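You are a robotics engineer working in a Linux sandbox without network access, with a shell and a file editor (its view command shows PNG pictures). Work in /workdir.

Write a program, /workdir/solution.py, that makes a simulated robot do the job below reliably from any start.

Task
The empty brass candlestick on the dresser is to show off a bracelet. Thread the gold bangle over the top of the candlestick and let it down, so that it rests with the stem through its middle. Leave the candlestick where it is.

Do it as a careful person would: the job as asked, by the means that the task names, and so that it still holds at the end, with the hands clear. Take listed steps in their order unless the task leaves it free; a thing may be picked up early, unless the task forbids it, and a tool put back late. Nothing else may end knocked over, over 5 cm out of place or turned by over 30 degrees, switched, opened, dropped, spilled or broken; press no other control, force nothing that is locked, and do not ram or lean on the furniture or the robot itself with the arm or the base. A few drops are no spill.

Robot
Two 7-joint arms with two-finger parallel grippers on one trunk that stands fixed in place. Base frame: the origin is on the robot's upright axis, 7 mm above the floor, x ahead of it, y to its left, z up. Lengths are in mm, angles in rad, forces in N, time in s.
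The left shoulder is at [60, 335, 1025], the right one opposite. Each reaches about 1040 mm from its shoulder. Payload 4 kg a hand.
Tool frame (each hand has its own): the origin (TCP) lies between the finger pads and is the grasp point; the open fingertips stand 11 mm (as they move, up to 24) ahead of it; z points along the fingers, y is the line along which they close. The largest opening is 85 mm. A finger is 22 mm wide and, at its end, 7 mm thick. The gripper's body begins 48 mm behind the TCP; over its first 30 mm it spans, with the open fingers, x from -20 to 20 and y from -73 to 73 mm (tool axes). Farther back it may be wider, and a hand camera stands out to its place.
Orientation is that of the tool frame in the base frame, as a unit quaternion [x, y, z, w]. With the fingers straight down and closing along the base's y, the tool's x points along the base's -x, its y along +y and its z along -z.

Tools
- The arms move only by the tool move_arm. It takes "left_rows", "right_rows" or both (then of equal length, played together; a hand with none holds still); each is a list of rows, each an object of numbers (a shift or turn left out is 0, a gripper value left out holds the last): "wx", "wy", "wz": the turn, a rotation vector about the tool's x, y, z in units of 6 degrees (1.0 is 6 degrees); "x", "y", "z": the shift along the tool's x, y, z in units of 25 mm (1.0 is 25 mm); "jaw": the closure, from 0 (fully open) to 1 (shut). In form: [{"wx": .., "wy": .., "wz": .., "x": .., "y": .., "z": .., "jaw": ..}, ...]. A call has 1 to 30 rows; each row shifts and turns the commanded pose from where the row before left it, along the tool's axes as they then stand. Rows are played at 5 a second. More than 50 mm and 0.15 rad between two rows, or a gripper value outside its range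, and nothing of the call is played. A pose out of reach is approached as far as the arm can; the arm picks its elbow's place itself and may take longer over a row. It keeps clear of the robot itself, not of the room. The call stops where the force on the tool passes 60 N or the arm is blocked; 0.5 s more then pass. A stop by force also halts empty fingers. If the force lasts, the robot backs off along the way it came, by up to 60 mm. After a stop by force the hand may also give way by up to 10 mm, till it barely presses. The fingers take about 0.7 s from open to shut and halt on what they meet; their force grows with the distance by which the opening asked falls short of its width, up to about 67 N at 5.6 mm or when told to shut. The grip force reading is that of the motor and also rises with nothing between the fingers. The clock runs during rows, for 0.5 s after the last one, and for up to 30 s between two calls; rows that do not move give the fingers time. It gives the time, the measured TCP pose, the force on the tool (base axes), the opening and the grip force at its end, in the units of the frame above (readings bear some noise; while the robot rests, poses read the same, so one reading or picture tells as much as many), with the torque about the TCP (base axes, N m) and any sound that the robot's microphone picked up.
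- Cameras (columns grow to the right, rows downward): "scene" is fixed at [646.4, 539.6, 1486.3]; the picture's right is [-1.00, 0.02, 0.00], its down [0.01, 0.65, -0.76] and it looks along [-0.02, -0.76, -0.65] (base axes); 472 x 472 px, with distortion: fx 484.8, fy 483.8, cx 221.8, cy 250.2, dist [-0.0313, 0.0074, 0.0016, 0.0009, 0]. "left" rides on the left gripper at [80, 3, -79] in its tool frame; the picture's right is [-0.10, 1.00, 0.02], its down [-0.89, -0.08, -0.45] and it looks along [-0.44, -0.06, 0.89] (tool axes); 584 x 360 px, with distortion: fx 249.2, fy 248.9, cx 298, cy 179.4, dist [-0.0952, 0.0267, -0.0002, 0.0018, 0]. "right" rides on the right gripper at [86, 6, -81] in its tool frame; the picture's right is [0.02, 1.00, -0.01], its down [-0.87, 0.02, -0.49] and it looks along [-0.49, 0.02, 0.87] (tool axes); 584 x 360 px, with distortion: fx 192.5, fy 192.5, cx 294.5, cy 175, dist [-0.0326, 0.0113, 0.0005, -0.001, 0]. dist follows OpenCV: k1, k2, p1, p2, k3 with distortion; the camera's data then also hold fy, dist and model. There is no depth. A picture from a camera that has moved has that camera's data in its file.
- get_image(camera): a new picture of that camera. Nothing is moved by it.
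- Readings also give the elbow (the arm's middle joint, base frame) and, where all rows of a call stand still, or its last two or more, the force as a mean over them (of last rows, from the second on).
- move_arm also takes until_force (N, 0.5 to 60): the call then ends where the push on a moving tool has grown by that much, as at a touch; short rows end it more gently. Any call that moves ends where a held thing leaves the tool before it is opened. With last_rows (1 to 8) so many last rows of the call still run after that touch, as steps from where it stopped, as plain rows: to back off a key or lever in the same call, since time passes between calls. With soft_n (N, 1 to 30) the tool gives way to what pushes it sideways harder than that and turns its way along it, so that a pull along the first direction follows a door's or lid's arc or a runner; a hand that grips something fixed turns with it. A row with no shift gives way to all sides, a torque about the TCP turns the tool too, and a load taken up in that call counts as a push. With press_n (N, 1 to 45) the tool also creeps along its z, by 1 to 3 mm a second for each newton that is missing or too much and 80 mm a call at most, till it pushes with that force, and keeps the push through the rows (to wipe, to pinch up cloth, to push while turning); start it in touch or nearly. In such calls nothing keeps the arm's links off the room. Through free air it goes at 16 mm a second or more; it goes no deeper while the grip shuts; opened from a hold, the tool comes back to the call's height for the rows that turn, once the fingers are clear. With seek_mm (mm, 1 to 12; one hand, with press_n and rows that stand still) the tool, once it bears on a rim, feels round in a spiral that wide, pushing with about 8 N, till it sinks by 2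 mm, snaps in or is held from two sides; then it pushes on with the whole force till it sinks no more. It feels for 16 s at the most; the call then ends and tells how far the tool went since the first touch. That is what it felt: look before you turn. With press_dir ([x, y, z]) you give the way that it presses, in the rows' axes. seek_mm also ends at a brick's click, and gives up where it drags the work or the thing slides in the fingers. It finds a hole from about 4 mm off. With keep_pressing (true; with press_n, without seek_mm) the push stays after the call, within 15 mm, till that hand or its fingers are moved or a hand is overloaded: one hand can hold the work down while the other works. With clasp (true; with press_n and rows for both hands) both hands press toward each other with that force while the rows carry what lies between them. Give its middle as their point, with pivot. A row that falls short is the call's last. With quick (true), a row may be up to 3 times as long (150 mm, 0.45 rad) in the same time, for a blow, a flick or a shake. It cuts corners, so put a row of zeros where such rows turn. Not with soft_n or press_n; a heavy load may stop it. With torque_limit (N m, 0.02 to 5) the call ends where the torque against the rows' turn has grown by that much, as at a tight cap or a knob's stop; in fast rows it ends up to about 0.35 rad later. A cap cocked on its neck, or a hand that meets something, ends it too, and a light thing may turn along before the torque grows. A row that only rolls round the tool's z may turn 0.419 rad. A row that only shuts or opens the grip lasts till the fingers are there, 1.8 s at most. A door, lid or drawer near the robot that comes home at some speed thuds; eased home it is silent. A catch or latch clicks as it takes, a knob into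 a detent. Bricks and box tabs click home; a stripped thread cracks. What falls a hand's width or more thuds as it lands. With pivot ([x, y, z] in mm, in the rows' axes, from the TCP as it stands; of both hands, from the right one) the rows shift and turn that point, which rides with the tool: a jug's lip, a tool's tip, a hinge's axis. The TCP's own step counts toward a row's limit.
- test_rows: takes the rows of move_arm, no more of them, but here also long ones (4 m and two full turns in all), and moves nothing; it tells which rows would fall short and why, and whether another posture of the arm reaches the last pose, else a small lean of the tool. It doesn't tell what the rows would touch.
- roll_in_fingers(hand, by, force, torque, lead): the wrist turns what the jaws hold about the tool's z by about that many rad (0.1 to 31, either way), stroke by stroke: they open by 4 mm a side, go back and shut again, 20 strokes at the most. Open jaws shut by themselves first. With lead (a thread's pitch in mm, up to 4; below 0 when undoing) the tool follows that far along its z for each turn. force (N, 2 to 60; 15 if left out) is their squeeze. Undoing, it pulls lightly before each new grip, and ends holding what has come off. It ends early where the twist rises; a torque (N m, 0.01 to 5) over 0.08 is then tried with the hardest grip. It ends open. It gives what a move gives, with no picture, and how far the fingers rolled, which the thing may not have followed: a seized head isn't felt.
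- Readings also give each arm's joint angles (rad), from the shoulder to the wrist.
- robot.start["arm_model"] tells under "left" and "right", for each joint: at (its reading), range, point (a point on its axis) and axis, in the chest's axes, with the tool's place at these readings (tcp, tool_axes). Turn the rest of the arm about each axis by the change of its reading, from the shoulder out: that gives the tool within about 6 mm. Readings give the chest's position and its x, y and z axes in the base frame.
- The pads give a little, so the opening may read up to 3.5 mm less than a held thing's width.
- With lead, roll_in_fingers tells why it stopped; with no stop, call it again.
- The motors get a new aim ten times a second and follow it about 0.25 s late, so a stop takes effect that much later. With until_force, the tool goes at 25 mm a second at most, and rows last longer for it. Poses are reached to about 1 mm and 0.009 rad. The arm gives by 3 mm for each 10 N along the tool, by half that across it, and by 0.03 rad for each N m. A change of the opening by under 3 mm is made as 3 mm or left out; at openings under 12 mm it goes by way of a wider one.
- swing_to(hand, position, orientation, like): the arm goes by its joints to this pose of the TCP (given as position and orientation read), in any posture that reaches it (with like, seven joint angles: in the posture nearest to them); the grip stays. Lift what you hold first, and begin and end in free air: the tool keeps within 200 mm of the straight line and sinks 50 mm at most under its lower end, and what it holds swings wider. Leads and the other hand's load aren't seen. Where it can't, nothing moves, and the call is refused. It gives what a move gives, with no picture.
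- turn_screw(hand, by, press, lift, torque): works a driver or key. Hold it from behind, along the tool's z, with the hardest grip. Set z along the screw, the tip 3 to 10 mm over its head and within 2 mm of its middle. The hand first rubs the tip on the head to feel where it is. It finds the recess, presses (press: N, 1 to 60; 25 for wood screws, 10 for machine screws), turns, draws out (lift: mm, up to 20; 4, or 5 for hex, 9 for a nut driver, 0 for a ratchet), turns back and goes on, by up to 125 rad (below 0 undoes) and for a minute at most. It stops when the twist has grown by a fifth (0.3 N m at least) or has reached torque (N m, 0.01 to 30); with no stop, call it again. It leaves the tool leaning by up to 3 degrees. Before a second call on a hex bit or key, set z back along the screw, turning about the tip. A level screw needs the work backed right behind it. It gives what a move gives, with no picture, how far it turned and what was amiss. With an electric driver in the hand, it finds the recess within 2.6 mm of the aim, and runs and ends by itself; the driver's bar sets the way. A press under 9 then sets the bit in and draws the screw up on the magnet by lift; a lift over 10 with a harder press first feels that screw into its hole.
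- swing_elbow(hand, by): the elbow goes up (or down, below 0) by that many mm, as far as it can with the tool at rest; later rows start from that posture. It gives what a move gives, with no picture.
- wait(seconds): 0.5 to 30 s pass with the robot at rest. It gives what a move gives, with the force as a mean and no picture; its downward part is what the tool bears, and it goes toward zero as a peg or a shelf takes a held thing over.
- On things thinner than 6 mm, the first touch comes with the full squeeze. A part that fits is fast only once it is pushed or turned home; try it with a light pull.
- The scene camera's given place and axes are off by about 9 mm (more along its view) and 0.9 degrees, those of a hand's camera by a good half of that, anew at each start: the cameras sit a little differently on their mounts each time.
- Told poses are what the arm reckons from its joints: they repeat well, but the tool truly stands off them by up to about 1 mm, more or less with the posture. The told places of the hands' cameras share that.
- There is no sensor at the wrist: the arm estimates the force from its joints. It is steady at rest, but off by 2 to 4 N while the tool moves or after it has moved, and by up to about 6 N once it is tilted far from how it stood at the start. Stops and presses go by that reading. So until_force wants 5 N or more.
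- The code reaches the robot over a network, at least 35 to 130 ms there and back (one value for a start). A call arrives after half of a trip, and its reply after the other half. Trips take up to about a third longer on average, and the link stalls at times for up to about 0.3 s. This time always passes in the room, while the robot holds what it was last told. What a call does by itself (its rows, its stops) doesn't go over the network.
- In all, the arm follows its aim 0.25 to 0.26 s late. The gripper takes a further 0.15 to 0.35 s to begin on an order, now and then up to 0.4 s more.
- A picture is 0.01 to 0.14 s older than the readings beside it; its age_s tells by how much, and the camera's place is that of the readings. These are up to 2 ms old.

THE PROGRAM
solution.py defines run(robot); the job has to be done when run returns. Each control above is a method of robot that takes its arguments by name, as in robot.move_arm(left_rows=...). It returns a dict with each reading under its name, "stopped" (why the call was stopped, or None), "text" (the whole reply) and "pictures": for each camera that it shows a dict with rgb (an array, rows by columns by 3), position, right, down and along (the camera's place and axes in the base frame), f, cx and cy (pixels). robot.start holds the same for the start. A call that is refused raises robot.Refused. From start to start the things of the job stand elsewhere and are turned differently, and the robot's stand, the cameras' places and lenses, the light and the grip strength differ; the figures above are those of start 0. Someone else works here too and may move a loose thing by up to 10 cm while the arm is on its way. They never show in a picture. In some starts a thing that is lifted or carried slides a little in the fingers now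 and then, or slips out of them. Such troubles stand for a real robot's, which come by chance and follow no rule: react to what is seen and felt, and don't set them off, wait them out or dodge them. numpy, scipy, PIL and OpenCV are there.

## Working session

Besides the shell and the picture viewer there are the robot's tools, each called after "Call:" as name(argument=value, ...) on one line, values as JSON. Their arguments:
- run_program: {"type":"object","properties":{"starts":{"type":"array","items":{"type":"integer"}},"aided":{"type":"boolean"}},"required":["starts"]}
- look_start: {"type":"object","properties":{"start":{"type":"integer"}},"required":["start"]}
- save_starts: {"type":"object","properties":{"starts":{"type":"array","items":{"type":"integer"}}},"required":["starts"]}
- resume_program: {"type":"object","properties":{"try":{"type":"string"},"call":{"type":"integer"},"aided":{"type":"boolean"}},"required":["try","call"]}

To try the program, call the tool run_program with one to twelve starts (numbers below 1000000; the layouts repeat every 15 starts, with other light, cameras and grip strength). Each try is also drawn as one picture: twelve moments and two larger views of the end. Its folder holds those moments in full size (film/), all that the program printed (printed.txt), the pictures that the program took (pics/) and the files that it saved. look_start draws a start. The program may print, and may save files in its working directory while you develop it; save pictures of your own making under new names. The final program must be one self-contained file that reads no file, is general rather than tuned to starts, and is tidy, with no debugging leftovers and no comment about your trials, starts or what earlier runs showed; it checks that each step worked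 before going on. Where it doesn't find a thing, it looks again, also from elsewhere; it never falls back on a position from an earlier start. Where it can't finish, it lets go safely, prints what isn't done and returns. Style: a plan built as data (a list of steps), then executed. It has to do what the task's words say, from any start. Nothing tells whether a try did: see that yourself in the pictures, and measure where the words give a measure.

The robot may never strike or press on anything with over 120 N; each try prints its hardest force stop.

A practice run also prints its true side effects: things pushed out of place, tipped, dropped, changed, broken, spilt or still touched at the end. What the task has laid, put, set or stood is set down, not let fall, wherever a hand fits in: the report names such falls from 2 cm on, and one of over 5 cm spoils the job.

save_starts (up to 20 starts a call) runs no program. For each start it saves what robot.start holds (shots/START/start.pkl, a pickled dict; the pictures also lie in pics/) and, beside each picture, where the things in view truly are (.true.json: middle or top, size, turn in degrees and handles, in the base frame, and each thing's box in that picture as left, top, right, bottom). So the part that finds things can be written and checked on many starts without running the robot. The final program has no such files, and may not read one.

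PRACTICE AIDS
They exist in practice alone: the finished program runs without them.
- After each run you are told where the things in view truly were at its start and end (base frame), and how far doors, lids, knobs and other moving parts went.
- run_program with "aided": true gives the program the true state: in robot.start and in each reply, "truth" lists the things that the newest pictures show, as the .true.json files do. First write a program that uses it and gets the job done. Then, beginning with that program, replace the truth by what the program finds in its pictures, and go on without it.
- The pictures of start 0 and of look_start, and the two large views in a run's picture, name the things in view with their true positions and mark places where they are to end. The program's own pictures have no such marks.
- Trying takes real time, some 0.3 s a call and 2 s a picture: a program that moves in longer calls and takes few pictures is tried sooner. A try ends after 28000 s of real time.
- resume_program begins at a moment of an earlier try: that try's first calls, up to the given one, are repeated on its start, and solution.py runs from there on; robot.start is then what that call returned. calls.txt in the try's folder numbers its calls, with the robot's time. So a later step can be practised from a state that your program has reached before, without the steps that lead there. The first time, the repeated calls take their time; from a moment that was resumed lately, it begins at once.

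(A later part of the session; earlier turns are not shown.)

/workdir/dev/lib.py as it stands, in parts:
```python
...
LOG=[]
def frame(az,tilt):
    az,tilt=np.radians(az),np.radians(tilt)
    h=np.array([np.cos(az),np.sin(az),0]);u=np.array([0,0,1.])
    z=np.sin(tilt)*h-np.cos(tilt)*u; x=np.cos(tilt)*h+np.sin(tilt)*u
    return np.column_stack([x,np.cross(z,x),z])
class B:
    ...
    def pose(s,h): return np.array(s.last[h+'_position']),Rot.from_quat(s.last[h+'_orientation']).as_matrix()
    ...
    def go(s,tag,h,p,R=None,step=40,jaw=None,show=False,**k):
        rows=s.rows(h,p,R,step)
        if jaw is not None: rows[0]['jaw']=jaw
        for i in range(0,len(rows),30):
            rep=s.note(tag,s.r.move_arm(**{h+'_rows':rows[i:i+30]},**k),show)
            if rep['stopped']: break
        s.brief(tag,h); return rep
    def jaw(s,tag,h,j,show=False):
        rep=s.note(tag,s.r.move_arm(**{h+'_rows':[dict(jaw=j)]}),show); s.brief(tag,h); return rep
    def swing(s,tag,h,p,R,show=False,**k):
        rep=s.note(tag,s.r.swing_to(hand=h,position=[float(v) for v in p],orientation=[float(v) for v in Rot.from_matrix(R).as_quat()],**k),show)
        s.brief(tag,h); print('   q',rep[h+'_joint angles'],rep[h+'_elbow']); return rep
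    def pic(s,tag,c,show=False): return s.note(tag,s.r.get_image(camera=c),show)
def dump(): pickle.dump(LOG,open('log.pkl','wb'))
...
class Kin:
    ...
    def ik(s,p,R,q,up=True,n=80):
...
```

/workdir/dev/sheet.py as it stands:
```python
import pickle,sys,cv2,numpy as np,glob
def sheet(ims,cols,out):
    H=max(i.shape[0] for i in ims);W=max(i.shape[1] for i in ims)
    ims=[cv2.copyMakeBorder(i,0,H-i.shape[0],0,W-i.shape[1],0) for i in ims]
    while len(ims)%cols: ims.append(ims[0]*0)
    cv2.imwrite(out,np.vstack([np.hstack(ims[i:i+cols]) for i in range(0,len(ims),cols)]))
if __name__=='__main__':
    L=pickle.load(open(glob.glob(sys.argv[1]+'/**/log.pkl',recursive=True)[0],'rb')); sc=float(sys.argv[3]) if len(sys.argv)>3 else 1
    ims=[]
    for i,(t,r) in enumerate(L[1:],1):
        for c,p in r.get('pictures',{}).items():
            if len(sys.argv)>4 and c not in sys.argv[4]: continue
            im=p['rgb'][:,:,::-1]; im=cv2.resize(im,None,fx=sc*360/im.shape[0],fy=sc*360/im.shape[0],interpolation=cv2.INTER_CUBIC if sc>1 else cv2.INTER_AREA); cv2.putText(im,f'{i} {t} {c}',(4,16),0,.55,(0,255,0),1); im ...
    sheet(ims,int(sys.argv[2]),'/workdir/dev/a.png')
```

```bash
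cd /workdir; cat > dev/e3.py <<'E'
import sys
def tip(w): return 11+np.sqrt(57.5**2-(w/2-5.5)**2)-44
def jw(w): return float(np.clip(1-w/85.3,0,1))
CH={(850,5):('right',10,10),(965,37):('left',-20,-40),(812,70):('left',0,-10),(684,-304):('right',20,0),(907,-224):('right',20,0),(732,-63):('left',-20,-80),(801,111):('right',30,30),(656,-285):('right',20,0),(939,-72):('right',25,35),(656,-358):('right',10,10),(948,-144):('right',20,10),(981,-10):('right',20,20),(650,-47):('left',-20,-10),(896,-281):('right',10,15),(822,-289):('right',20,0)}
CH[(965,37)]=('right',20,28); CH[(732,-63)]=('right',20,20)
def run(robot):
    sys.stdout=open('out.txt','w')
    b=B(robot); up=np.array([0,0,1.])
    def sw(t,h,p,R):
        q,e,P=Kin(robot.start,h).ik(np.array(p),R,[0,0.3,0,1.6,0,0.3,0])
        return b.swing(t,h,p,R,like=[float(v) for v in q])
    def truth(n):
        T={}
        for _,r in LOG[::-1]:
            for t in r.get('truth',[]): T.setdefault(t['name'],t)
        return T[n]
    try:
        sw('a','left',[500,420,1300],frame(-10,50)); sw('a','right',[500,-420,1300],frame(10,50))
        C=truth('candlestick'); c=np.array(C['centre'])
        h,a1,a2=CH[min(CH,key=lambda k:np.hypot(*(c[:2]-k)))]
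        G=truth('bangle bracelet'); g=np.array(G['centre']); D=G['size'][0]; z0=G['foot_top_z'][0]
        R=frame(a1,60); fw=np.array([np.cos(np.radians(a1)),np.sin(np.radians(a1)),0])
        if MODE=='wall': W=6; w=30; off=np.array([-11,-D*.455,tip(W)])+R.T@(2.8*up-2.5*fw)
        else: W=D+1; w=min(85,D+16); off=np.array([-11,0,tip(W)])+R.T@(2.8*up-4.5*fw)
        b.go('high',h,g-R@off+300*up-60*fw,R)
        g=np.array(truth('bangle bracelet')['centre'])
        b.go('low',h,g-R@off+35*up-25*fw,R,jaw=jw(w)); b.pic('low',h)
        g=np.array(truth('bangle bracelet')['centre'])
        b.go('low2',h,g-R@off+10*up,R)
        b.go('touch',h,g-R@off-12*up,R,step=1.5,until_force=5); b.pic('touch',h)
        p,_=b.pose(h); p=np.r_[(g-R@off)[:2],p[2]+(tip(W)-tip(w))*0.5]
        if MODE!='wall': b.go('ease',h,p,R)
        b.jaw('grip',h,1); b.pic('grip',h)
        b.go('lift',h,p+30*up,R,step=10); b.pic('lift',h)
        top=C['foot_top_z'][1]
        b.go('lift',h,p+130*up,R,step=30)
        b.go('lift',h,p+(top-z0+90)*up,R,step=30)
        R=frame(a2,60); fw=np.array([np.cos(np.radians(a2)),np.sin(np.radians(a2)),0])
        c=np.r_[truth('candlestick')['centre'][:2],top]
        b.go('over1',h,c-R@off+90*up-90*fw,R,step=30); b.pic('over1',h)
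        b.go('over2',h,c-R@off+30*up-70*fw,R,step=30); b.pic('over2',h)
        c=np.r_[truth('candlestick')['centre'][:2],top]
        b.go('over',h,c-R@off+25*up,R,step=30); b.pic('over',h)
        b.go('in',h,c-R@off-20*up,R,step=10)
        b.go('down',h,np.r_[c[:2],z0+35]-R@off,R,step=15); b.pic('down',h)
        b.go('set',h,np.r_[c[:2],z0+0]-R@off,R,step=2,until_force=5); b.pic('set',h)
        b.jaw('open',h,jw(14) if MODE=='wall' else 0)
        p,_=b.pose(h)
        b.go('out',h,p+10*up,R,step=5)
        b.go('out',h,p-70*fw+40*up,R,step=15); b.pic('out',h)
    finally: dump(); sys.stdout.flush()
E
cat > dev/inhand.py <<'E'
from lib import *
import sys,glob
for d in sorted(glob.glob(f'/workdir/runs/{sys.argv[1]}_*')):
    L=pickle.load(open(d+'/log.pkl','rb')); print(d[-10:]); on=False; o=[]
    h=[list(r['pictures'])[0] for t,r in L if t=='low' and r['pictures']][0]; prev=None
    for t,r in L:
        if t=='touch': on=True
        G=[x for x in r.get('truth',[]) if x['name'][0:4]=='bang']
        if on and 'clock' in r and G and t!='out':
            R=Rot.from_quat(r[h+'_orientation']).as_matrix(); y=R[:,1]; f=np.cross([0,0,1],y); v=np.array(G[0]['centre'])-r[h+'_position']
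            o.append(f"{t}({v@f:.0f},{v@y:.0f},{v[2]:.0f} t{G[0]['tilt']} w{r[h+'_grip_width']}{' LOST' if 'left the tool' in (r['stopped'] or '') else ''})")
            if 'LOST' in o[-1]: break
    print('  ',' '.join(o))
E
(cat dev/lib.py; echo "MODE='wall'"; cat dev/e3.py) > solution.py
```

```text
(no output)
```

Call:
run_program(starts=[1,3,4,6,9,12], aided=true)

```text
start 1: the program ran to its end; ended at 46 s after 29 calls; force stops 0; side effects: none; picture: runs/006_start1/film.png
truly, at the start (base frame, mm): bangle bracelet middle [708.0, 51.0, 828.0], turned 1.0 degrees; candlestick middle [965.0, 37.0, 922.0], turned 140.0 degrees
truly, at the end (base frame, mm): bangle bracelet middle [964.0, 39.0, 838.0], turned 9.0 degrees; candlestick middle [964.0, 39.0, 922.0], turned 139.0 degrees; olive oil bottle middle [840.0, 63.0, 923.0], turned 46.0 degrees; dish middle [850.0, -428.0, 849.0], turned 1.0 degrees; top right far dresser drawer middle [727.0, -346.0, 663.0], slid to 0.0 (shut 0.0, open 353.0)
truly, parts that move: top left far dresser drawer slides from 0 (shut) to 353 (open) mm: 0 at the start, 0 to 0 on the way, 0 at the end; top right far dresser drawer slides from 0 (shut) to 353 (open) mm: 0 at the start, 0 to 0 on the way, 0 at the end

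start 3: the program ran to its end; ended at 45 s after 29 calls; force stops 0; side effects: none; picture: runs/006_start3/film.png
truly, at the start (base frame, mm): bangle bracelet middle [757.0, -7.0, 764.0], turned -4.0 degrees; candlestick middle [684.0, -304.0, 851.0], turned 51.0 degrees
truly, at the end (base frame, mm): bangle bracelet middle [777.0, -53.0, 764.0], turned -13.0 degrees; candlestick middle [685.0, -301.0, 851.0], turned 51.0 degrees; top right far dresser drawer middle [745.0, -377.0, 610.0], slid to 0.0 (shut 0.0, open 328.0); dish middle [853.0, -461.0, 783.0], turned -4.0 degrees; cookie box middle [847.0, -157.0, 857.0], turned -69.0 degrees
truly, parts that move: top left far dresser drawer slides from 0 (shut) to 328 (open) mm: 0 at the start, 0 to 0 on the way, 0 at the end; top right far dresser drawer slides from 0 (shut) to 328 (open) mm: 0 at the start, 0 to 0 on the way, 0 at the end; middle right far dresser drawer slides from 0 (shut) to 328 (open) mm: 0 at the start, 0 to 0 on the way, 0 at the end

start 4: the program ran to its end; ended at 47 s after 29 calls; force stops 0; side effects: none; picture: runs/006_start4/film.png
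truly, at the start (base frame, mm): bangle bracelet middle [683.0, 109.0, 859.0], turned 5.0 degrees; candlestick middle [907.0, -224.0, 960.0], turned 28.0 degrees
truly, at the end (base frame, mm): bangle bracelet middle [697.0, 77.0, 859.0], turned 9.0 degrees; candlestick middle [907.0, -222.0, 960.0], turned 28.0 degrees; dish middle [860.0, -375.0, 882.0], turned 5.0 degrees; note card box middle [797.0, -58.0, 919.0], turned 81.0 degrees; top right far dresser drawer middle [729.0, -298.0, 689.0], slid to 0.0 (shut 0.0, open 364.0); tea tin middle [893.0, 106.0, 918.0], turned -138.0 degrees
truly, parts that move: top left far dresser drawer slides from 0 (shut) to 364 (open) mm: 0 at the start, 0 to 0 on the way, 0 at the end; top right far dresser drawer slides from 0 (shut) to 364 (open) mm: 0 at the start, 0 to 0 on the way, 0 at the end

start 6: the program ran to its end; ended at 47 s after 29 calls; force stops 0; side effects: none; picture: runs/006_start6/film.png
truly, at the start (base frame, mm): bangle bracelet middle [671.0, 145.0, 827.0], turned 6.0 degrees; candlestick middle [801.0, 111.0, 927.0], turned -22.0 degrees
truly, at the end (base frame, mm): bangle bracelet middle [803.0, 111.0, 838.0], turned 3.0 degrees; candlestick middle [801.0, 111.0, 927.0], turned -22.0 degrees; top right far dresser drawer middle [724.0, -252.0, 661.0], slid to 0.0 (shut 0.0, open 356.0); dish middle [855.0, -323.0, 847.0], turned 6.0 degrees; top left far dresser drawer middle [657.0, 408.0, 661.0], slid to 0.0 (shut 0.0, open 356.0)
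truly, parts that move: top left far dresser drawer slides from 0 (shut) to 356 (open) mm: 0 at the start, 0 to 0 on the way, 0 at the end; top right far dresser drawer slides from 0 (shut) to 356 (open) mm: 0 at the start, 0 to 0 on the way, 0 at the end

start 9: the program ran to its end; ended at 50 s after 29 calls; force stops 0; side effects: none; picture: runs/006_start9/film.png
truly, at the start (base frame, mm): bangle bracelet middle [733.0, -6.0, 847.0], turned -5.0 degrees; candlestick middle [656.0, -358.0, 947.0], turned 98.0 degrees
truly, at the end (base frame, mm): bangle bracelet middle [736.0, -16.0, 847.0], turned -7.0 degrees; candlestick middle [656.0, -357.0, 947.0], turned 98.0 degrees; room spray bottle middle [610.0, -207.0, 923.0], turned -179.0 degrees; framed print middle [674.0, -605.0, 959.0], turned 6.0 degrees; top right far dresser drawer middle [711.0, -410.0, 679.0], slid to 0.0 (shut 0.0, open 360.0); dish middle [827.0, -505.0, 867.0], turned -5.0 degrees; stoneware mug middle [903.0, -208.0, 892.0], turned -16.0 degrees
truly, parts that move: top left far dresser drawer slides from 0 (shut) to 360 (open) mm: 0 at the start, 0 to 0 on the way, 0 at the end; top right far dresser drawer slides from 0 (shut) to 360 (open) mm: 0 at the start, 0 to 0 on the way, 0 at the end; middle right far dresser drawer slides from 0 (shut) to 360 (open) mm: 0 at the start, 0 to 0 on the way, 0 at the end

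start 12: the program ran to its end; ended at 44 s after 29 calls; force stops 0; side effects: none; picture: runs/006_start12/film.png
truly, at the start (base frame, mm): bangle bracelet middle [691.0, 103.0, 753.0], turned 0.0 degrees; candlestick middle [650.0, -47.0, 844.0], turned -128.0 degrees
truly, at the end (base frame, mm): bangle bracelet middle [653.0, 22.0, 753.0], turned 8.0 degrees; candlestick middle [650.0, -45.0, 844.0], turned -127.0 degrees; olive oil bottle middle [737.0, -168.0, 840.0], turned -114.0 degrees; cookie box middle [832.0, -21.0, 844.0], turned -73.0 degrees; top right far dresser drawer middle [702.0, -260.0, 602.0], slid to 0.0 (shut 0.0, open 323.0); syrup bottle middle [690.0, 248.0, 844.0], turned 166.0 degrees; dish middle [813.0, -336.0, 771.0], turned 0.0 degrees
truly, parts that move: top left far dresser drawer slides from 0 (shut) to 323 (open) mm: 0 at the start, 0 to 0 on the way, 0 at the end; top right far dresser drawer slides from 0 (shut) to 323 (open) mm: 0 at the start, 0 to 0 on the way, 0 at the end; middle right far dresser drawer slides from 0 (shut) to 323 (open) mm: 0 at the start, 0 to 0 on the way, 0 at the end
```

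```bash
cd /workdir/dev; python3 inhand.py 006; cd ..; (cat dev/lib.py; echo "MODE='dia'"; cat dev/e3.py) > solution.py
```

```text
006_start1
   touch(13,-29,-19 t90 w29.5) grip(11,-30,-18 t91 w7.2) lift(11,-30,-18 t91 w7.2) lift(12,-30,-18 t91 w7.2) lift(12,-31,-19 t91 w7.2) over1(13,-31,-19 t92 w6.8) over2(13,-30,-19 t92 w6.8) over(13,-31,-19 t93 w6.8) in(13,-30,-19 t92 w6.8) down(13,-31,-19 t93 w6.8) set(13,-31,-18 t93 w6.8) open(13,-32,-20 t90 w14.0)
06_start12
   touch(13,-28,-20 t90 w29.5) grip(9,-28,-20 t90 w5.5) lift(9,-29,-20 t90 w5.5) lift(8,38,-131 t64 w0.0) lift(5,61,-153 t90 w0.0 LOST)
006_start3
   touch(14,-28,-19 t90 w30.4) grip(15,-28,-20 t91 w5.2) lift(15,-28,-20 t90 w5.2) lift(16,22,-149 t90 w0.0 LOST)
006_start4
   touch(13,-32,-18 t90 w29.7) grip(10,-32,-18 t92 w7.6) lift(10,-33,-18 t93 w7.6) lift(10,-32,-17 t93 w7.6) lift(11,-32,-17 t93 w7.6) over1(2,-111,-316 t90 w0.0 LOST)
006_start6
   touch(13,-31,-19 t90 w29.4) grip(13,-30,-19 t91 w7.1) lift(13,-30,-18 t91 w7.1) lift(13,-31,-19 t91 w7.1) lift(15,-30,-20 t91 w6.5) over1(15,-30,-20 t92 w6.5) over2(15,-30,-20 t92 w6.5) over(14,-31,-20 t91 w6.5) in(15,-31,-20 t92 w6.5) down(14,-31,-20 t91 w6.5) set(15,-31,-19 t92 w6.5) open(15,-31,-21 t90 w13.9)
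006_start9
   touch(13,-32,-19 t90 w29.9) grip(11,-32,-18 t92 w7.5) lift(11,-33,-18 t92 w7.5) lift(14,-22,-149 t90 w0.0 LOST)
```

Call:
run_program(starts=[1,3,4,6,9,12], aided=true)

```text
start 1: the program ran to its end; ended at 54 s after 31 calls; force stops 0; side effects: none; picture: runs/007_start1/film.png
truly, at the start (base frame, mm): bangle bracelet middle [708.0, 51.0, 828.0], turned 1.0 degrees; candlestick middle [965.0, 37.0, 922.0], turned 140.0 degrees
truly, at the end (base frame, mm): bangle bracelet middle [965.0, 36.0, 838.0], turned -1.0 degrees; candlestick middle [965.0, 37.0, 922.0], turned 140.0 degrees; olive oil bottle middle [806.0, 67.0, 923.0], turned 31.0 degrees; top left far dresser drawer middle [717.0, 309.0, 663.0], slid to 0.0 (shut 0.0, open 353.0); dish middle [850.0, -428.0, 849.0], turned 1.0 degrees
truly, parts that move: top left far dresser drawer slides from 0 (shut) to 353 (open) mm: 0 at the start, 0 to 0 on the way, 0 at the end; top right far dresser drawer slides from 0 (shut) to 353 (open) mm: 0 at the start, 0 to 0 on the way, 0 at the end

start 3: the program ran to its end; ended at 46 s after 30 calls; force stops 0; side effects: none; picture: runs/007_start3/film.png
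truly, at the start (base frame, mm): bangle bracelet middle [757.0, -7.0, 764.0], turned -4.0 degrees; candlestick middle [684.0, -304.0, 851.0], turned 51.0 degrees
truly, at the end (base frame, mm): bangle bracelet middle [697.0, -312.0, 773.0], turned -10.0 degrees; candlestick middle [685.0, -304.0, 851.0], turned 51.0 degrees; cookie box middle [847.0, -157.0, 857.0], turned -69.0 degrees; dish middle [853.0, -461.0, 783.0], turned -4.0 degrees; top right far dresser drawer middle [745.0, -377.0, 610.0], slid to 0.0 (shut 0.0, open 328.0)
truly, parts that move: top left far dresser drawer slides from 0 (shut) to 328 (open) mm: 0 at the start, 0 to 0 on the way, 0 at the end; top right far dresser drawer slides from 0 (shut) to 328 (open) mm: 0 at the start, 0 to 0 on the way, 0 at the end

start 4: the program ran to its end; ended at 49 s after 30 calls; force stops 0; side effects: none; picture: runs/007_start4/film.png
truly, at the start (base frame, mm): bangle bracelet middle [683.0, 109.0, 859.0], turned 5.0 degrees; candlestick middle [907.0, -224.0, 960.0], turned 28.0 degrees
truly, at the end (base frame, mm): bangle bracelet middle [907.0, -225.0, 869.0], turned -12.0 degrees; candlestick middle [907.0, -224.0, 960.0], turned 28.0 degrees; dish middle [860.0, -374.0, 882.0], turned 5.0 degrees; note card box middle [797.0, -58.0, 919.0], turned 81.0 degrees; top right far dresser drawer middle [729.0, -298.0, 689.0], slid to 0.0 (shut 0.0, open 364.0); tea tin middle [893.0, 106.0, 918.0], turned -138.0 degrees
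truly, parts that move: top left far dresser drawer slides from 0 (shut) to 364 (open) mm: 0 at the start, 0 to 0 on the way, 0 at the end; top right far dresser drawer slides from 0 (shut) to 364 (open) mm: 0 at the start, 0 to 0 on the way, 0 at the end

start 6: the program ran to its end; ended at 48 s after 30 calls; force stops 0; side effects: none; picture: runs/007_start6/film.png
truly, at the start (base frame, mm): bangle bracelet middle [671.0, 145.0, 827.0], turned 6.0 degrees; candlestick middle [801.0, 111.0, 927.0], turned -22.0 degrees
truly, at the end (base frame, mm): bangle bracelet middle [797.0, 118.0, 838.0], turned 0.0 degrees; candlestick middle [801.0, 110.0, 927.0], turned -22.0 degrees; dish middle [855.0, -323.0, 847.0], turned 6.0 degrees
truly, parts that move: top left far dresser drawer slides from 0 (shut) to 356 (open) mm: 0 at the start, 0 to 0 on the way, 0 at the end; top right far dresser drawer slides from 0 (shut) to 356 (open) mm: 0 at the start, 0 to 0 on the way, 0 at the end

start 9: the program ran to its end; ended at 52 s after 30 calls; force stops 0; side effects: none; picture: runs/007_start9/film.png
truly, at the start (base frame, mm): bangle bracelet middle [733.0, -6.0, 847.0], turned -5.0 degrees; candlestick middle [656.0, -358.0, 947.0], turned 98.0 degrees
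truly, at the end (base frame, mm): bangle bracelet middle [653.0, -359.0, 858.0], turned 3.0 degrees; candlestick middle [656.0, -358.0, 947.0], turned 98.0 degrees; room spray bottle middle [610.0, -207.0, 923.0], turned -179.0 degrees; top right far dresser drawer middle [711.0, -410.0, 679.0], slid to 0.0 (shut 0.0, open 360.0); framed print middle [674.0, -605.0, 959.0], turned 6.0 degrees; dish middle [827.0, -505.0, 867.0], turned -5.0 degrees; stoneware mug middle [903.0, -208.0, 892.0], turned -16.0 degrees
truly, parts that move: top left far dresser drawer slides from 0 (shut) to 360 (open) mm: 0 at the start, 0 to 0 on the way, 0 at the end; top right far dresser drawer slides from 0 (shut) to 360 (open) mm: 0 at the start, 0 to 0 on the way, 0 at the end; middle right far dresser drawer slides from 0 (shut) to 360 (open) mm: 0 at the start, 0 to 0 on the way, 0 at the end

start 12: the program ran to its end; ended at 47 s after 30 calls; force stops 1, the hardest at 74 N; side effects: none; picture: runs/007_start12/film.png
truly, at the start (base frame, mm): bangle bracelet middle [691.0, 103.0, 753.0], turned 0.0 degrees; candlestick middle [650.0, -47.0, 844.0], turned -128.0 degrees
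truly, at the end (base frame, mm): bangle bracelet middle [689.0, 99.0, 753.0], turned -1.0 degrees; candlestick middle [645.0, -48.0, 844.0], turned -142.0 degrees; olive oil bottle middle [737.0, -168.0, 840.0], turned -114.0 degrees; cookie box middle [832.0, -21.0, 844.0], turned -73.0 degrees; syrup bottle middle [690.0, 248.0, 844.0], turned 166.0 degrees; dish middle [813.0, -336.0, 771.0], turned 0.0 degrees
truly, parts that move: top left far dresser drawer slides from 0 (shut) to 323 (open) mm: 0 at the start, 0 to 0 on the way, 0 at the end; top right far dresser drawer slides from 0 (shut) to 323 (open) mm: 0 at the start, 0 to 0 on the way, 0 at the end; middle left far dresser drawer slides from 0 (shut) to 323 (open) mm: 0 at the start, 0 to 0 on the way, 0 at the end
```

```bash
cd /workdir/dev; python3 inhand.py 007
```

```text
007_start1
   touch(5,1,-13 t90 w82.5) ease(5,-0,-15 t90 w82.5) grip(5,-0,-16 t90 w67.5) lift(5,-0,-15 t90 w67.5) lift(5,-0,-15 t90 w67.5) lift(4,0,-16 t90 w66.8) over1(2,0,-17 t90 w66.0) over2(2,0,-17 t90 w66.0) over(2,0,-16 t90 w66.0) in(1,0,-17 t90 w66.0) down(1,0,-16 t94 w66.0) set(2,1,-16 t91 w66.0) set(2,-0,-16 t90 w66.0) open(2,1,-16 t90 w84.8)
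07_start12
   touch(7,-1,-14 t90 w79.2) ease(5,-0,-16 t90 w79.2) grip(6,-0,-16 t90 w65.3) lift(5,4,-46 t90 w0.0 LOST)
007_start3
   touch(6,-0,-14 t90 w77.2) ease(6,0,-16 t90 w77.2) grip(6,0,-16 t90 w62.4) lift(6,0,-16 t90 w61.9) lift(6,-0,-16 t90 w61.9) lift(7,0,-16 t90 w61.9) over1(7,0,-19 t92 w60.8) over2(6,-0,-19 t92 w60.8) over(7,0,-19 t91 w60.8) in(7,-1,-20 t92 w60.8) down(18,9,-112 t90 w39.1 LOST)
007_start4
   touch(4,-1,-12 t90 w85.1) ease(4,0,-14 t90 w85.1) grip(4,0,-15 t90 w72.5) lift(5,0,-15 t90 w72.5) lift(5,0,-16 t90 w72.5) lift(4,-0,-14 t90 w72.5) over1(3,0,-14 t91 w72.5) over2(2,-0,-14 t90 w72.5) over(2,-0,-14 t90 w72.5) in(3,-0,-14 t90 w72.5) down(3,0,-14 t90 w72.5) set(2,0,-14 t90 w72.5) open(2,0,-15 t90 w85.1)
007_start6
   touch(4,-0,-13 t90 w85.2) ease(5,-0,-16 t90 w85.2) grip(6,2,-16 t90 w70.4) lift(5,1,-16 t90 w70.4) lift(6,1,-16 t90 w70.4) lift(7,1,-16 t90 w69.8) over1(7,2,-16 t90 w69.8) over2(7,1,-18 t90 w69.1) over(8,1,-18 t90 w69.1) in(7,1,-17 t90 w69.1) down(4,-7,-108 t90 w23.9 LOST)
007_start9
   touch(4,-0,-13 t90 w85.3) ease(3,-0,-15 t90 w85.3) grip(5,-1,-16 t90 w72.1) lift(4,-0,-14 t90 w72.1) lift(4,-1,-15 t90 w72.1) lift(4,-1,-14 t90 w72.1) over1(2,0,-14 t91 w71.7) over2(3,0,-13 t91 w71.7) over(0,-1,-14 t90 w70.7) in(0,0,-14 t90 w70.7) down(1,-0,-14 t90 w70.7) set(0,-0,-14 t90 w70.7) open(1,-0,-14 t90 w84.7)
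```

```bash
cd /workdir; python3 - <<'E'
s=open('dev/e3.py').read()
i=s.index("        R=frame(a1,60)")
s=s[:i]+'''        o='left' if h=='right' else 'right'; sg=1 if h=='right' else -1
        a1=35*sg
        def fwd(a): return np.array([np.cos(np.radians(a)),np.sin(np.radians(a)),0])
        TB=63
        R=frame(a1,TB); fw=fwd(a1); RA=frame(a1-90*sg,25); fa=fwd(a1-90*sg)
        offA=np.array([-11,sg*D*.455,tip(6)])+RA.T@(2.8*up+2*fa)
        off=np.array([1,0,tip(D)-12])
        b.go('highA',o,g-RA@offA+300*up-60*fa,frame(a1-90*sg,45))
        b.go('lowA',o,g-RA@offA+30*up,RA,jaw=jw(26)); b.pic('lowA',o)
        g=np.array(truth('bangle bracelet')['centre'])
        b.go('low2',o,g-RA@offA+8*up,RA)
        b.go('high',h,g-R@off+300*up-110*fw,R)
        b.go('low',h,g-R@off+45*up-70*fw,R); b.pic('low',h)
        b.go('touchA',o,g-RA@offA-12*up,RA,step=1.5,until_force=5)
        b.jaw('pinch',o,1); b.pic('pinch',o)
        b.go('touch',h,g-R@off+17*up,R,step=15); b.pic('touch',h); b.pic('touch','scene')
        pa,_=b.pose(o)
        b.go('raise',o,pa+17*up,RA,step=10)
        b.jaw('grip',h,1); b.pic('grip',h); b.pic('grip',o)
        b.jaw('free',o,jw(24))
        b.go('awayA',o,pa+50*up,RA,step=15)
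        b.go('awayA',o,pa+300*up-120*fa,frame(a1-90*sg,45))
        b.go('park',o,[500,450*sg,1250],frame(-10*sg,55))
        p,_=b.pose(h)
        b.go('lift',h,p+30*up,R,step=10); b.pic('lift',h)
        top=C['foot_top_z'][1]
        b.go('lift',h,p+130*up,R,step=30)
        b.go('lift',h,p+(top-z0+70)*up,R,step=30)
        R=frame(a2,TB); fw=fwd(a2)
        c=np.r_[truth('candlestick')['centre'][:2],top]
        b.go('over1',h,c-R@off+90*up-90*fw,R,step=30); b.pic('over1',h)
        b.go('over2',h,c-R@off+30*up-70*fw,R,step=30); b.pic('over2',h)
        c=np.r_[truth('candlestick')['centre'][:2],top]
        b.go('over',h,c-R@off+25*up,R,step=30); b.pic('over',h)
        if b.last[h+'_grip_width']<40: return
        b.go('in',h,c-R@off-20*up,R,step=10)
        b.go('down',h,np.r_[c[:2],z0+110]-R@off,R,step=15); b.pic('down',h)
        if b.last[h+'_grip_width']<40: return
        b.go('down',h,np.r_[c[:2],z0+35]-R@off,R,step=15); b.pic('down',h)
        if b.last[h+'_grip_width']<40: return
        b.go('set',h,np.r_[c[:2],z0+0]-R@off,R,step=2,until_force=5); b.pic('set',h)
        b.jaw('open',h,0)
        p,_=b.pose(h)
        b.go('out',h,p+10*up,R,step=5)
        b.go('out',h,p-70*fw+40*up,R,step=15); b.pic('out',h)
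    finally: dump(); sys.stdout.flush()
'''
s=s.replace("CH[(965,37)]=('right',20,28)","CH[(965,37)]=('right',20,38)")
open('dev/e4.py','w').write(s)
E
cat dev/lib.py dev/e4.py > solution.py
```

```text
(no output)
```

Call:
run_program(starts=[1,3,4,6,9,12], aided=true)

```text
start 1: the program ran to its end; ended at 68 s after 44 calls; force stops 0; side effects: none; picture: runs/008_start1/film.png
truly, at the start (base frame, mm): bangle bracelet middle [708.0, 51.0, 828.0], turned 1.0 degrees; candlestick middle [965.0, 37.0, 922.0], turned 140.0 degrees
truly, at the end (base frame, mm): bangle bracelet middle [959.0, 34.0, 838.0], turned 8.0 degrees; candlestick middle [965.0, 36.0, 922.0], turned 140.0 degrees; olive oil bottle middle [832.0, 66.0, 923.0], turned 40.0 degrees; dish middle [850.0, -428.0, 849.0], turned 1.0 degrees; top left far dresser drawer middle [717.0, 309.0, 663.0], slid to 0.0 (shut 0.0, open 353.0); top right far dresser drawer middle [727.0, -346.0, 663.0], slid to 0.0 (shut 0.0, open 353.0)
truly, parts that move: top left far dresser drawer slides from 0 (shut) to 353 (open) mm: 0 at the start, 0 to 0 on the way, 0 at the end; top right far dresser drawer slides from 0 (shut) to 353 (open) mm: 0 at the start, 0 to 0 on the way, 0 at the end

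start 3: the program ran to its end; ended at 54 s after 33 calls; force stops 0; side effects: none; picture: runs/008_start3/film.png
truly, at the start (base frame, mm): bangle bracelet middle [757.0, -7.0, 764.0], turned -4.0 degrees; candlestick middle [684.0, -304.0, 851.0], turned 51.0 degrees
truly, at the end (base frame, mm): bangle bracelet middle [754.0, -9.0, 764.0], turned 6.0 degrees; candlestick middle [684.0, -304.0, 851.0], turned 51.0 degrees; cookie box middle [847.0, -157.0, 857.0], turned -69.0 degrees; dish middle [853.0, -461.0, 783.0], turned -4.0 degrees; baking mix bag middle [923.0, 30.0, 864.0], turned -78.0 degrees
truly, parts that move: top left far dresser drawer slides from 0 (shut) to 328 (open) mm: 0 at the start, 0 to 0 on the way, 0 at the end; top right far dresser drawer slides from 0 (shut) to 328 (open) mm: 0 at the start, 0 to 0 on the way, 0 at the end

start 4: the program ran to its end; ended at 62 s after 44 calls; force stops 0; side effects: none; picture: runs/008_start4/film.png
truly, at the start (base frame, mm): bangle bracelet middle [683.0, 109.0, 859.0], turned 5.0 degrees; candlestick middle [907.0, -224.0, 960.0], turned 28.0 degrees
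truly, at the end (base frame, mm): bangle bracelet middle [906.0, -225.0, 869.0], turned -30.0 degrees; candlestick middle [906.0, -224.0, 960.0], turned 28.0 degrees; dish middle [860.0, -374.0, 882.0], turned 5.0 degrees; note card box middle [797.0, -58.0, 919.0], turned 81.0 degrees; tea tin middle [893.0, 106.0, 918.0], turned -138.0 degrees
truly, parts that move: top left far dresser drawer slides from 0 (shut) to 364 (open) mm: 0 at the start, 0 to 0 on the way, 0 at the end; top right far dresser drawer slides from 0 (shut) to 364 (open) mm: 0 at the start, 0 to 0 on the way, 0 at the end

start 6: the program ran to its end; ended at 64 s after 44 calls; force stops 0; side effects: none; picture: runs/008_start6/film.png
truly, at the start (base frame, mm): bangle bracelet middle [671.0, 145.0, 827.0], turned 6.0 degrees; candlestick middle [801.0, 111.0, 927.0], turned -22.0 degrees
truly, at the end (base frame, mm): bangle bracelet middle [797.0, 107.0, 838.0], turned 0.0 degrees; candlestick middle [801.0, 111.0, 927.0], turned -22.0 degrees; top left far dresser drawer middle [657.0, 408.0, 661.0], slid to 0.0 (shut 0.0, open 356.0); dish middle [855.0, -323.0, 847.0], turned 6.0 degrees
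truly, parts that move: top left far dresser drawer slides from 0 (shut) to 356 (open) mm: 0 at the start, 0 to 0 on the way, 0 at the end; top right far dresser drawer slides from 0 (shut) to 356 (open) mm: 0 at the start, 0 to 0 on the way, 0 at the end

start 9: the program ran to its end; ended at 68 s after 44 calls; force stops 0; side effects: none; picture: runs/008_start9/film.png
truly, at the start (base frame, mm): bangle bracelet middle [733.0, -6.0, 847.0], turned -5.0 degrees; candlestick middle [656.0, -358.0, 947.0], turned 98.0 degrees
truly, at the end (base frame, mm): bangle bracelet middle [656.0, -358.0, 858.0], turned -20.0 degrees; candlestick middle [656.0, -358.0, 947.0], turned 98.0 degrees; room spray bottle middle [610.0, -207.0, 923.0], turned -179.0 degrees; top right far dresser drawer middle [711.0, -410.0, 679.0], slid to 0.0 (shut 0.0, open 360.0); framed print middle [674.0, -605.0, 959.0], turned 6.0 degrees; dish middle [827.0, -505.0, 867.0], turned -5.0 degrees; stoneware mug middle [903.0, -208.0, 892.0], turned -16.0 degrees
truly, parts that move: top left far dresser drawer slides from 0 (shut) to 360 (open) mm: 0 at the start, 0 to 0 on the way, 0 at the end; top right far dresser drawer slides from 0 (shut) to 360 (open) mm: 0 at the start, 0 to 0 on the way, 0 at the end

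start 12: the program ran to its end; ended at 66 s after 44 calls; force stops 0; side effects: none; picture: runs/008_start12/film.png
truly, at the start (base frame, mm): bangle bracelet middle [691.0, 103.0, 753.0], turned 0.0 degrees; candlestick middle [650.0, -47.0, 844.0], turned -128.0 degrees
truly, at the end (base frame, mm): bangle bracelet middle [651.0, -48.0, 762.0], turned 19.0 degrees; candlestick middle [650.0, -47.0, 844.0], turned -128.0 degrees; olive oil bottle middle [737.0, -168.0, 840.0], turned -114.0 degrees; cookie box middle [832.0, -21.0, 844.0], turned -73.0 degrees; syrup bottle middle [690.0, 248.0, 844.0], turned 166.0 degrees; top right far dresser drawer middle [702.0, -260.0, 602.0], slid to 0.0 (shut 0.0, open 323.0); dish middle [813.0, -336.0, 771.0], turned 0.0 degrees
truly, parts that move: top left far dresser drawer slides from 0 (shut) to 323 (open) mm: 0 at the start, 0 to 0 on the way, 0 at the end; top right far dresser drawer slides from 0 (shut) to 323 (open) mm: 0 at the start, 0 to 0 on the way, 0 at the end
```

```bash
cd /workdir/dev; python3 inhand.py 008; cut -c1-150 ../runs/008_start6/out.txt | sed -n 5,22p; python3 sheet.py ../runs/008_start6 4 0.8
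```

```text
008_start1
   touch(5,3,-18 t90 w85.2) raise(5,2,-2 t89 w85.2) grip(6,0,-1 t89 w65.5) free(5,-0,-1 t89 w65.5) awayA(5,-0,-1 t89 w65.5) awayA(5,-0,-1 t89 w65.5) park(5,-0,-1 t89 w65.5) lift(6,-0,-2 t90 w65.5) lift(3,-1,-2 t91 w65.5) lift(2,0,-2 t91 w65.5) over1(-0,-0,-2 t92 w65.5) over2(0,-0,-2 t91 w65.5) over(-0,0,-2 t92 w65.5) in(0,-0,-3 t92 w65.5) down(-0,-0,-2 t92 w65.5) down(-1,0,-2 t92 w65.5) set(0,-0,-2 t92 w65.5) open(-1,-0,-15 t90 w85.2)
08_start12
   touch(6,-3,-19 t90 w85.2) raise(7,-3,-19 t90 w85.2) grip(7,-3,-19 t90 w85.2 LOST)
008_start3
   touch(7,3,-18 t88 w85.2) raise(7,4,-2 t89 w85.2) grip(8,-0,-4 t89 w61.2) free(8,-0,-3 t89 w61.2) awayA(8,-0,-3 t89 w61.2) awayA(8,-0,-3 t89 w61.2) park(8,-1,-3 t89 w61.2) lift(8,-0,-3 t89 w61.2) lift(3,1,-146 t90 w49.9 LOST)
008_start4
   touch(4,1,-18 t90 w85.1) raise(5,0,-2 t90 w85.1) grip(5,0,-2 t90 w69.9) free(4,0,-2 t90 w69.9) awayA(4,0,-2 t90 w69.9) awayA(5,0,-2 t90 w69.9) park(4,0,-2 t90 w69.9) lift(5,0,-1 t90 w69.9) lift(5,1,-2 t90 w69.9) lift(5,0,-2 t90 w69.9) over1(6,1,-2 t91 w69.9) over2(5,-0,-2 t90 w69.9) over(5,1,-2 t90 w69.9) in(6,1,-2 t90 w69.9) down(5,0,-2 t90 w69.9) down(5,1,-2 t90 w69.9) set(5,0,-2 t90 w69.9) open(3,1,-14 t90 w84.9)
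008_start6
   touch(4,0,-18 t90 w85.2) raise(4,1,-1 t90 w85.2) grip(4,1,-1 t90 w69.1) free(5,1,-2 t90 w69.1) awayA(5,1,-2 t90 w69.1) awayA(5,1,-2 t90 w69.1) park(5,1,-1 t90 w69.1) lift(5,1,-2 t90 w69.1) lift(5,2,-1 t90 w69.1) lift(5,1,-1 t90 w69.1) over1(5,2,-1 t90 w69.1) over2(5,1,-1 t90 w69.1) over(5,1,-2 t90 w69.1) in(5,2,-2 t90 w69.1) down(5,1,-1 t90 w69.1) down(5,2,-2 t90 w69.1) set(0,1,-2 t92 w69.1) open(-1,2,-15 t90 w84.9)
008_start9
   touch(5,5,-16 t88 w85.3) raise(5,4,-0 t88 w85.3) grip(7,-0,-0 t89 w70.4) free(7,-1,-0 t89 w70.4) awayA(7,-1,-0 t89 w70.4) awayA(7,-0,-0 t89 w70.4) park(6,0,-0 t89 w70.4) lift(7,-0,-0 t89 w70.4) lift(7,-1,-1 t89 w70.4) lift(7,0,-1 t89 w70.4) over1(5,0,0 t89 w69.7) over2(5,0,-1 t89 w69.7) over(5,-0,-0 t89 w69.7) in(5,-1,-0 t89 w69.7) down(5,-0,-1 t89 w69.7) down(5,-0,-1 t89 w69.7) set(5,-0,-0 t90 w69.7) open(4,-0,-14 t90 w85.3)
highA t 14.7 [661.4, 213.7, 1150.1] F [3.3, -1.2, -0.9] w 85.2 0.1  []
lowA t 16.9 [696.7, 165.4, 881.4] F [0.7, -1.1, -1.7] w 26.4 0.0  []
low2 t 17.9 [669.8, 212.9, 859.5] F [2.6, -1.8, 0.9] w 26.4 0.1  []
high t 23.2 [551.6, 127.6, 1130.1] F [0.7, 0.9, -1.8] w 85.2 0.1  []
low t 25.5 [585.9, 152.8, 872.8] F [1.0, -0.2, 0.3] w 85.2 0.1  []
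touchA t 28.2 [670.6, 214.4, 850.5] F [2.5, -1.7, 1.2] w 26.4 0.1 stopped in row 10 (left hand): the force on the tool changed by as much as was asked
pinch t 29.6 [670.6, 214.4, 850.9] F [2.5, -1.9, 1.2] w 5.9 49.9  []
touch t 31.3 [642.3, 191.5, 844.7] F [-0.5, -1.7, 0.6] w 85.2 0.0  []
raise t 32.5 [670.2, 214.0, 867.6] F [2.1, -1.5, 0.0] w 5.9 50.2  []
grip t 34.4 [641.9, 191.5, 845.4] F [-3.4, -2.2, 0.7] w 69.1 51.5  []
free t 35.9 [669.6, 214.0, 867.4] F [3.6, -1.1, 0.1] w 23.9 0.0  []
awayA t 37.1 [671.6, 214.9, 901.2] F [1.3, -0.5, -0.7] w 23.9 0.1  []
awayA t 39.1 [601.7, 311.6, 1151.5] F [4.1, -1.9, -1.9] w 23.9 0.1  []
park t 41.1 [499.9, 450.2, 1249.1] F [3.1, -1.7, 0.7] w 23.9 0.0  []
lift t 43.0 [642.0, 192.0, 874.1] F [-0.1, 1.2, -2.2] w 69.1 50.9  []
lift t 44.5 [642.8, 190.5, 976.3] F [2.4, 0.9, -3.4] w 69.1 50.7  []
lift t 46.4 [642.1, 190.2, 1119.3] F [0.4, 1.8, -1.9] w 69.1 51.1  []
over1 t 48.0 [718.8, 64.3, 1120.4] F [1.7, 2.0, -1.9] w 69.1 51.1  []
```

View /workdir/dev/a.png

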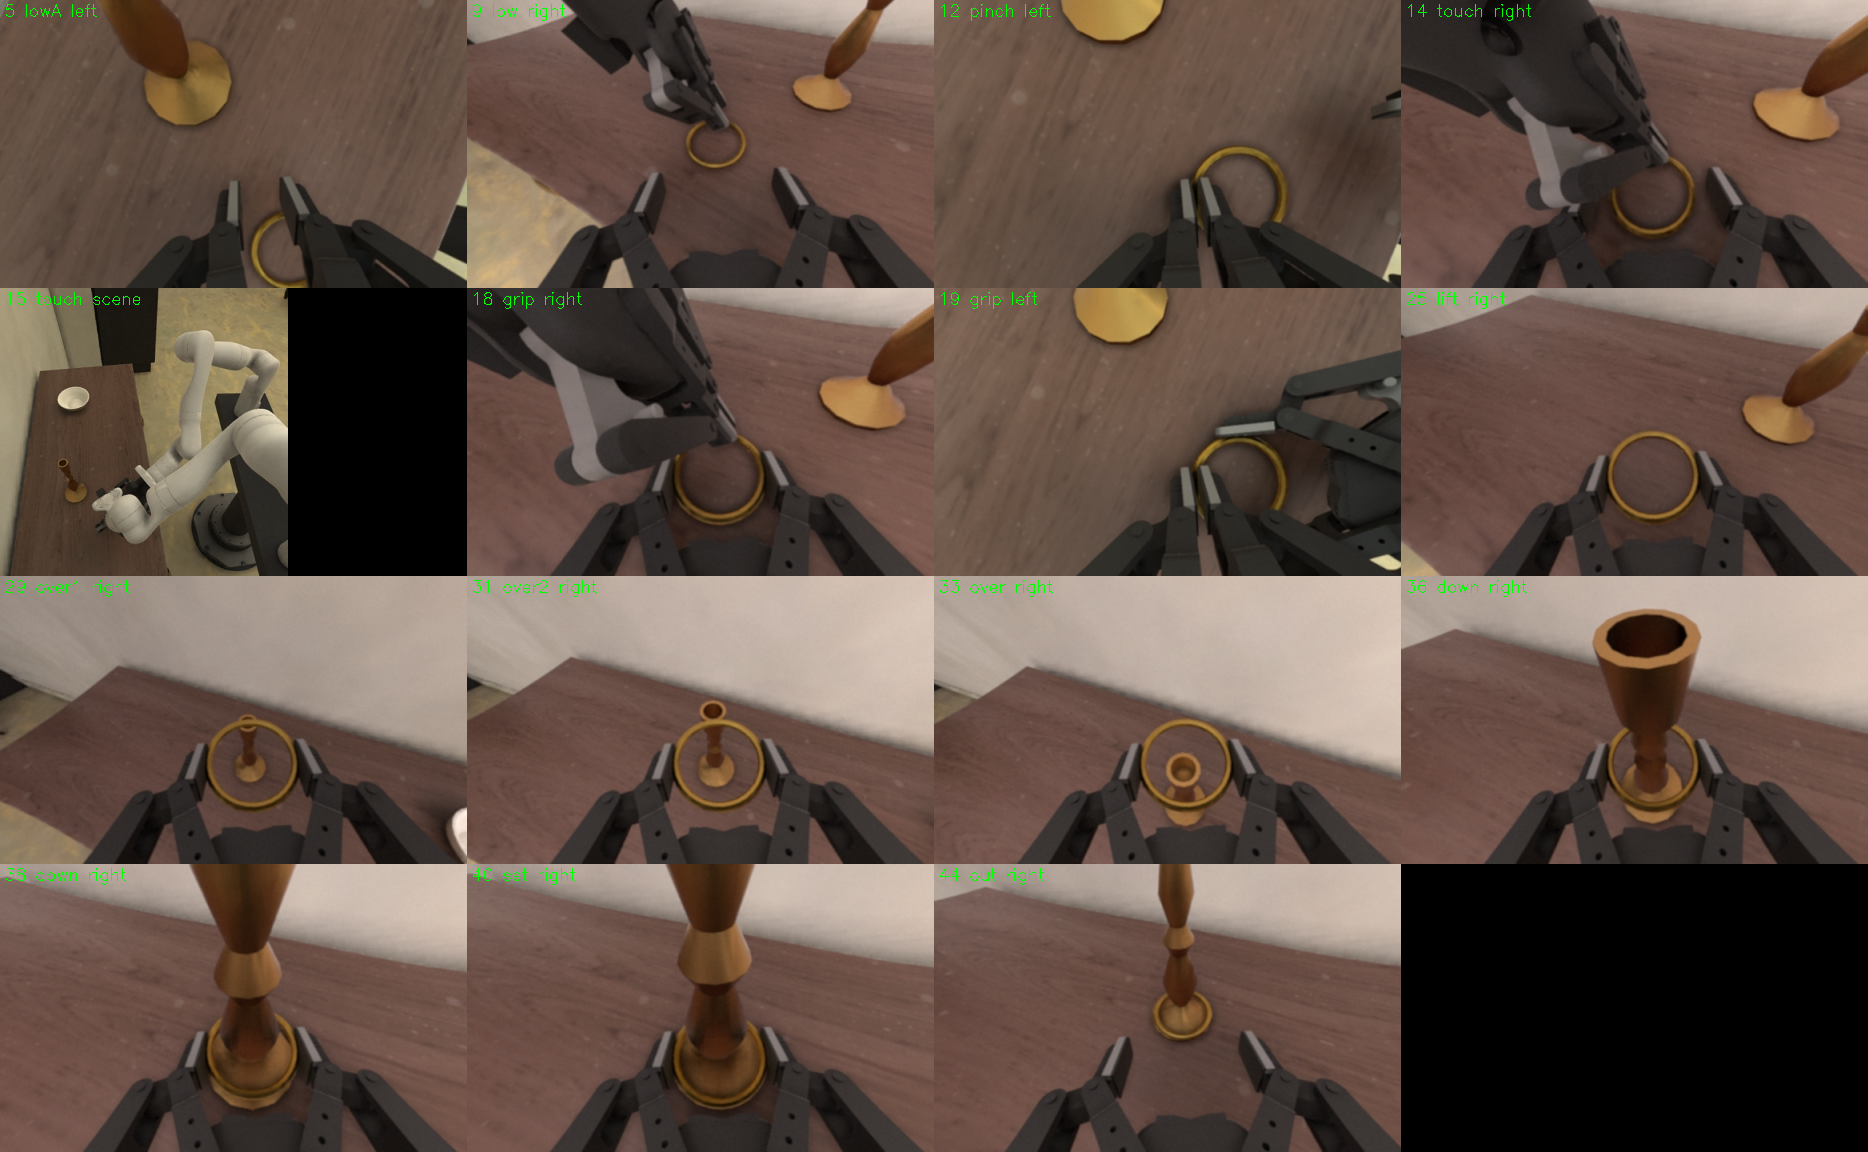

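```bash
cd /workdir/dev; cat > t.py <<'E'
from lib import *
from sheet import sheet
ims=[]
for s in (0,1,2,7,9,12):
    L=pickle.load(open(f'../runs/005_start{s}/log.pkl','rb'))
    P=[p for t,r in L if t=='sv' for p in r['pictures'].values()]
    ims+=[P[i]['rgb'][:,:,::-1] for i in (0,3,5)]
sheet(ims,3,'a.png')
E
python3 t.py
```

```text
(no output)
```

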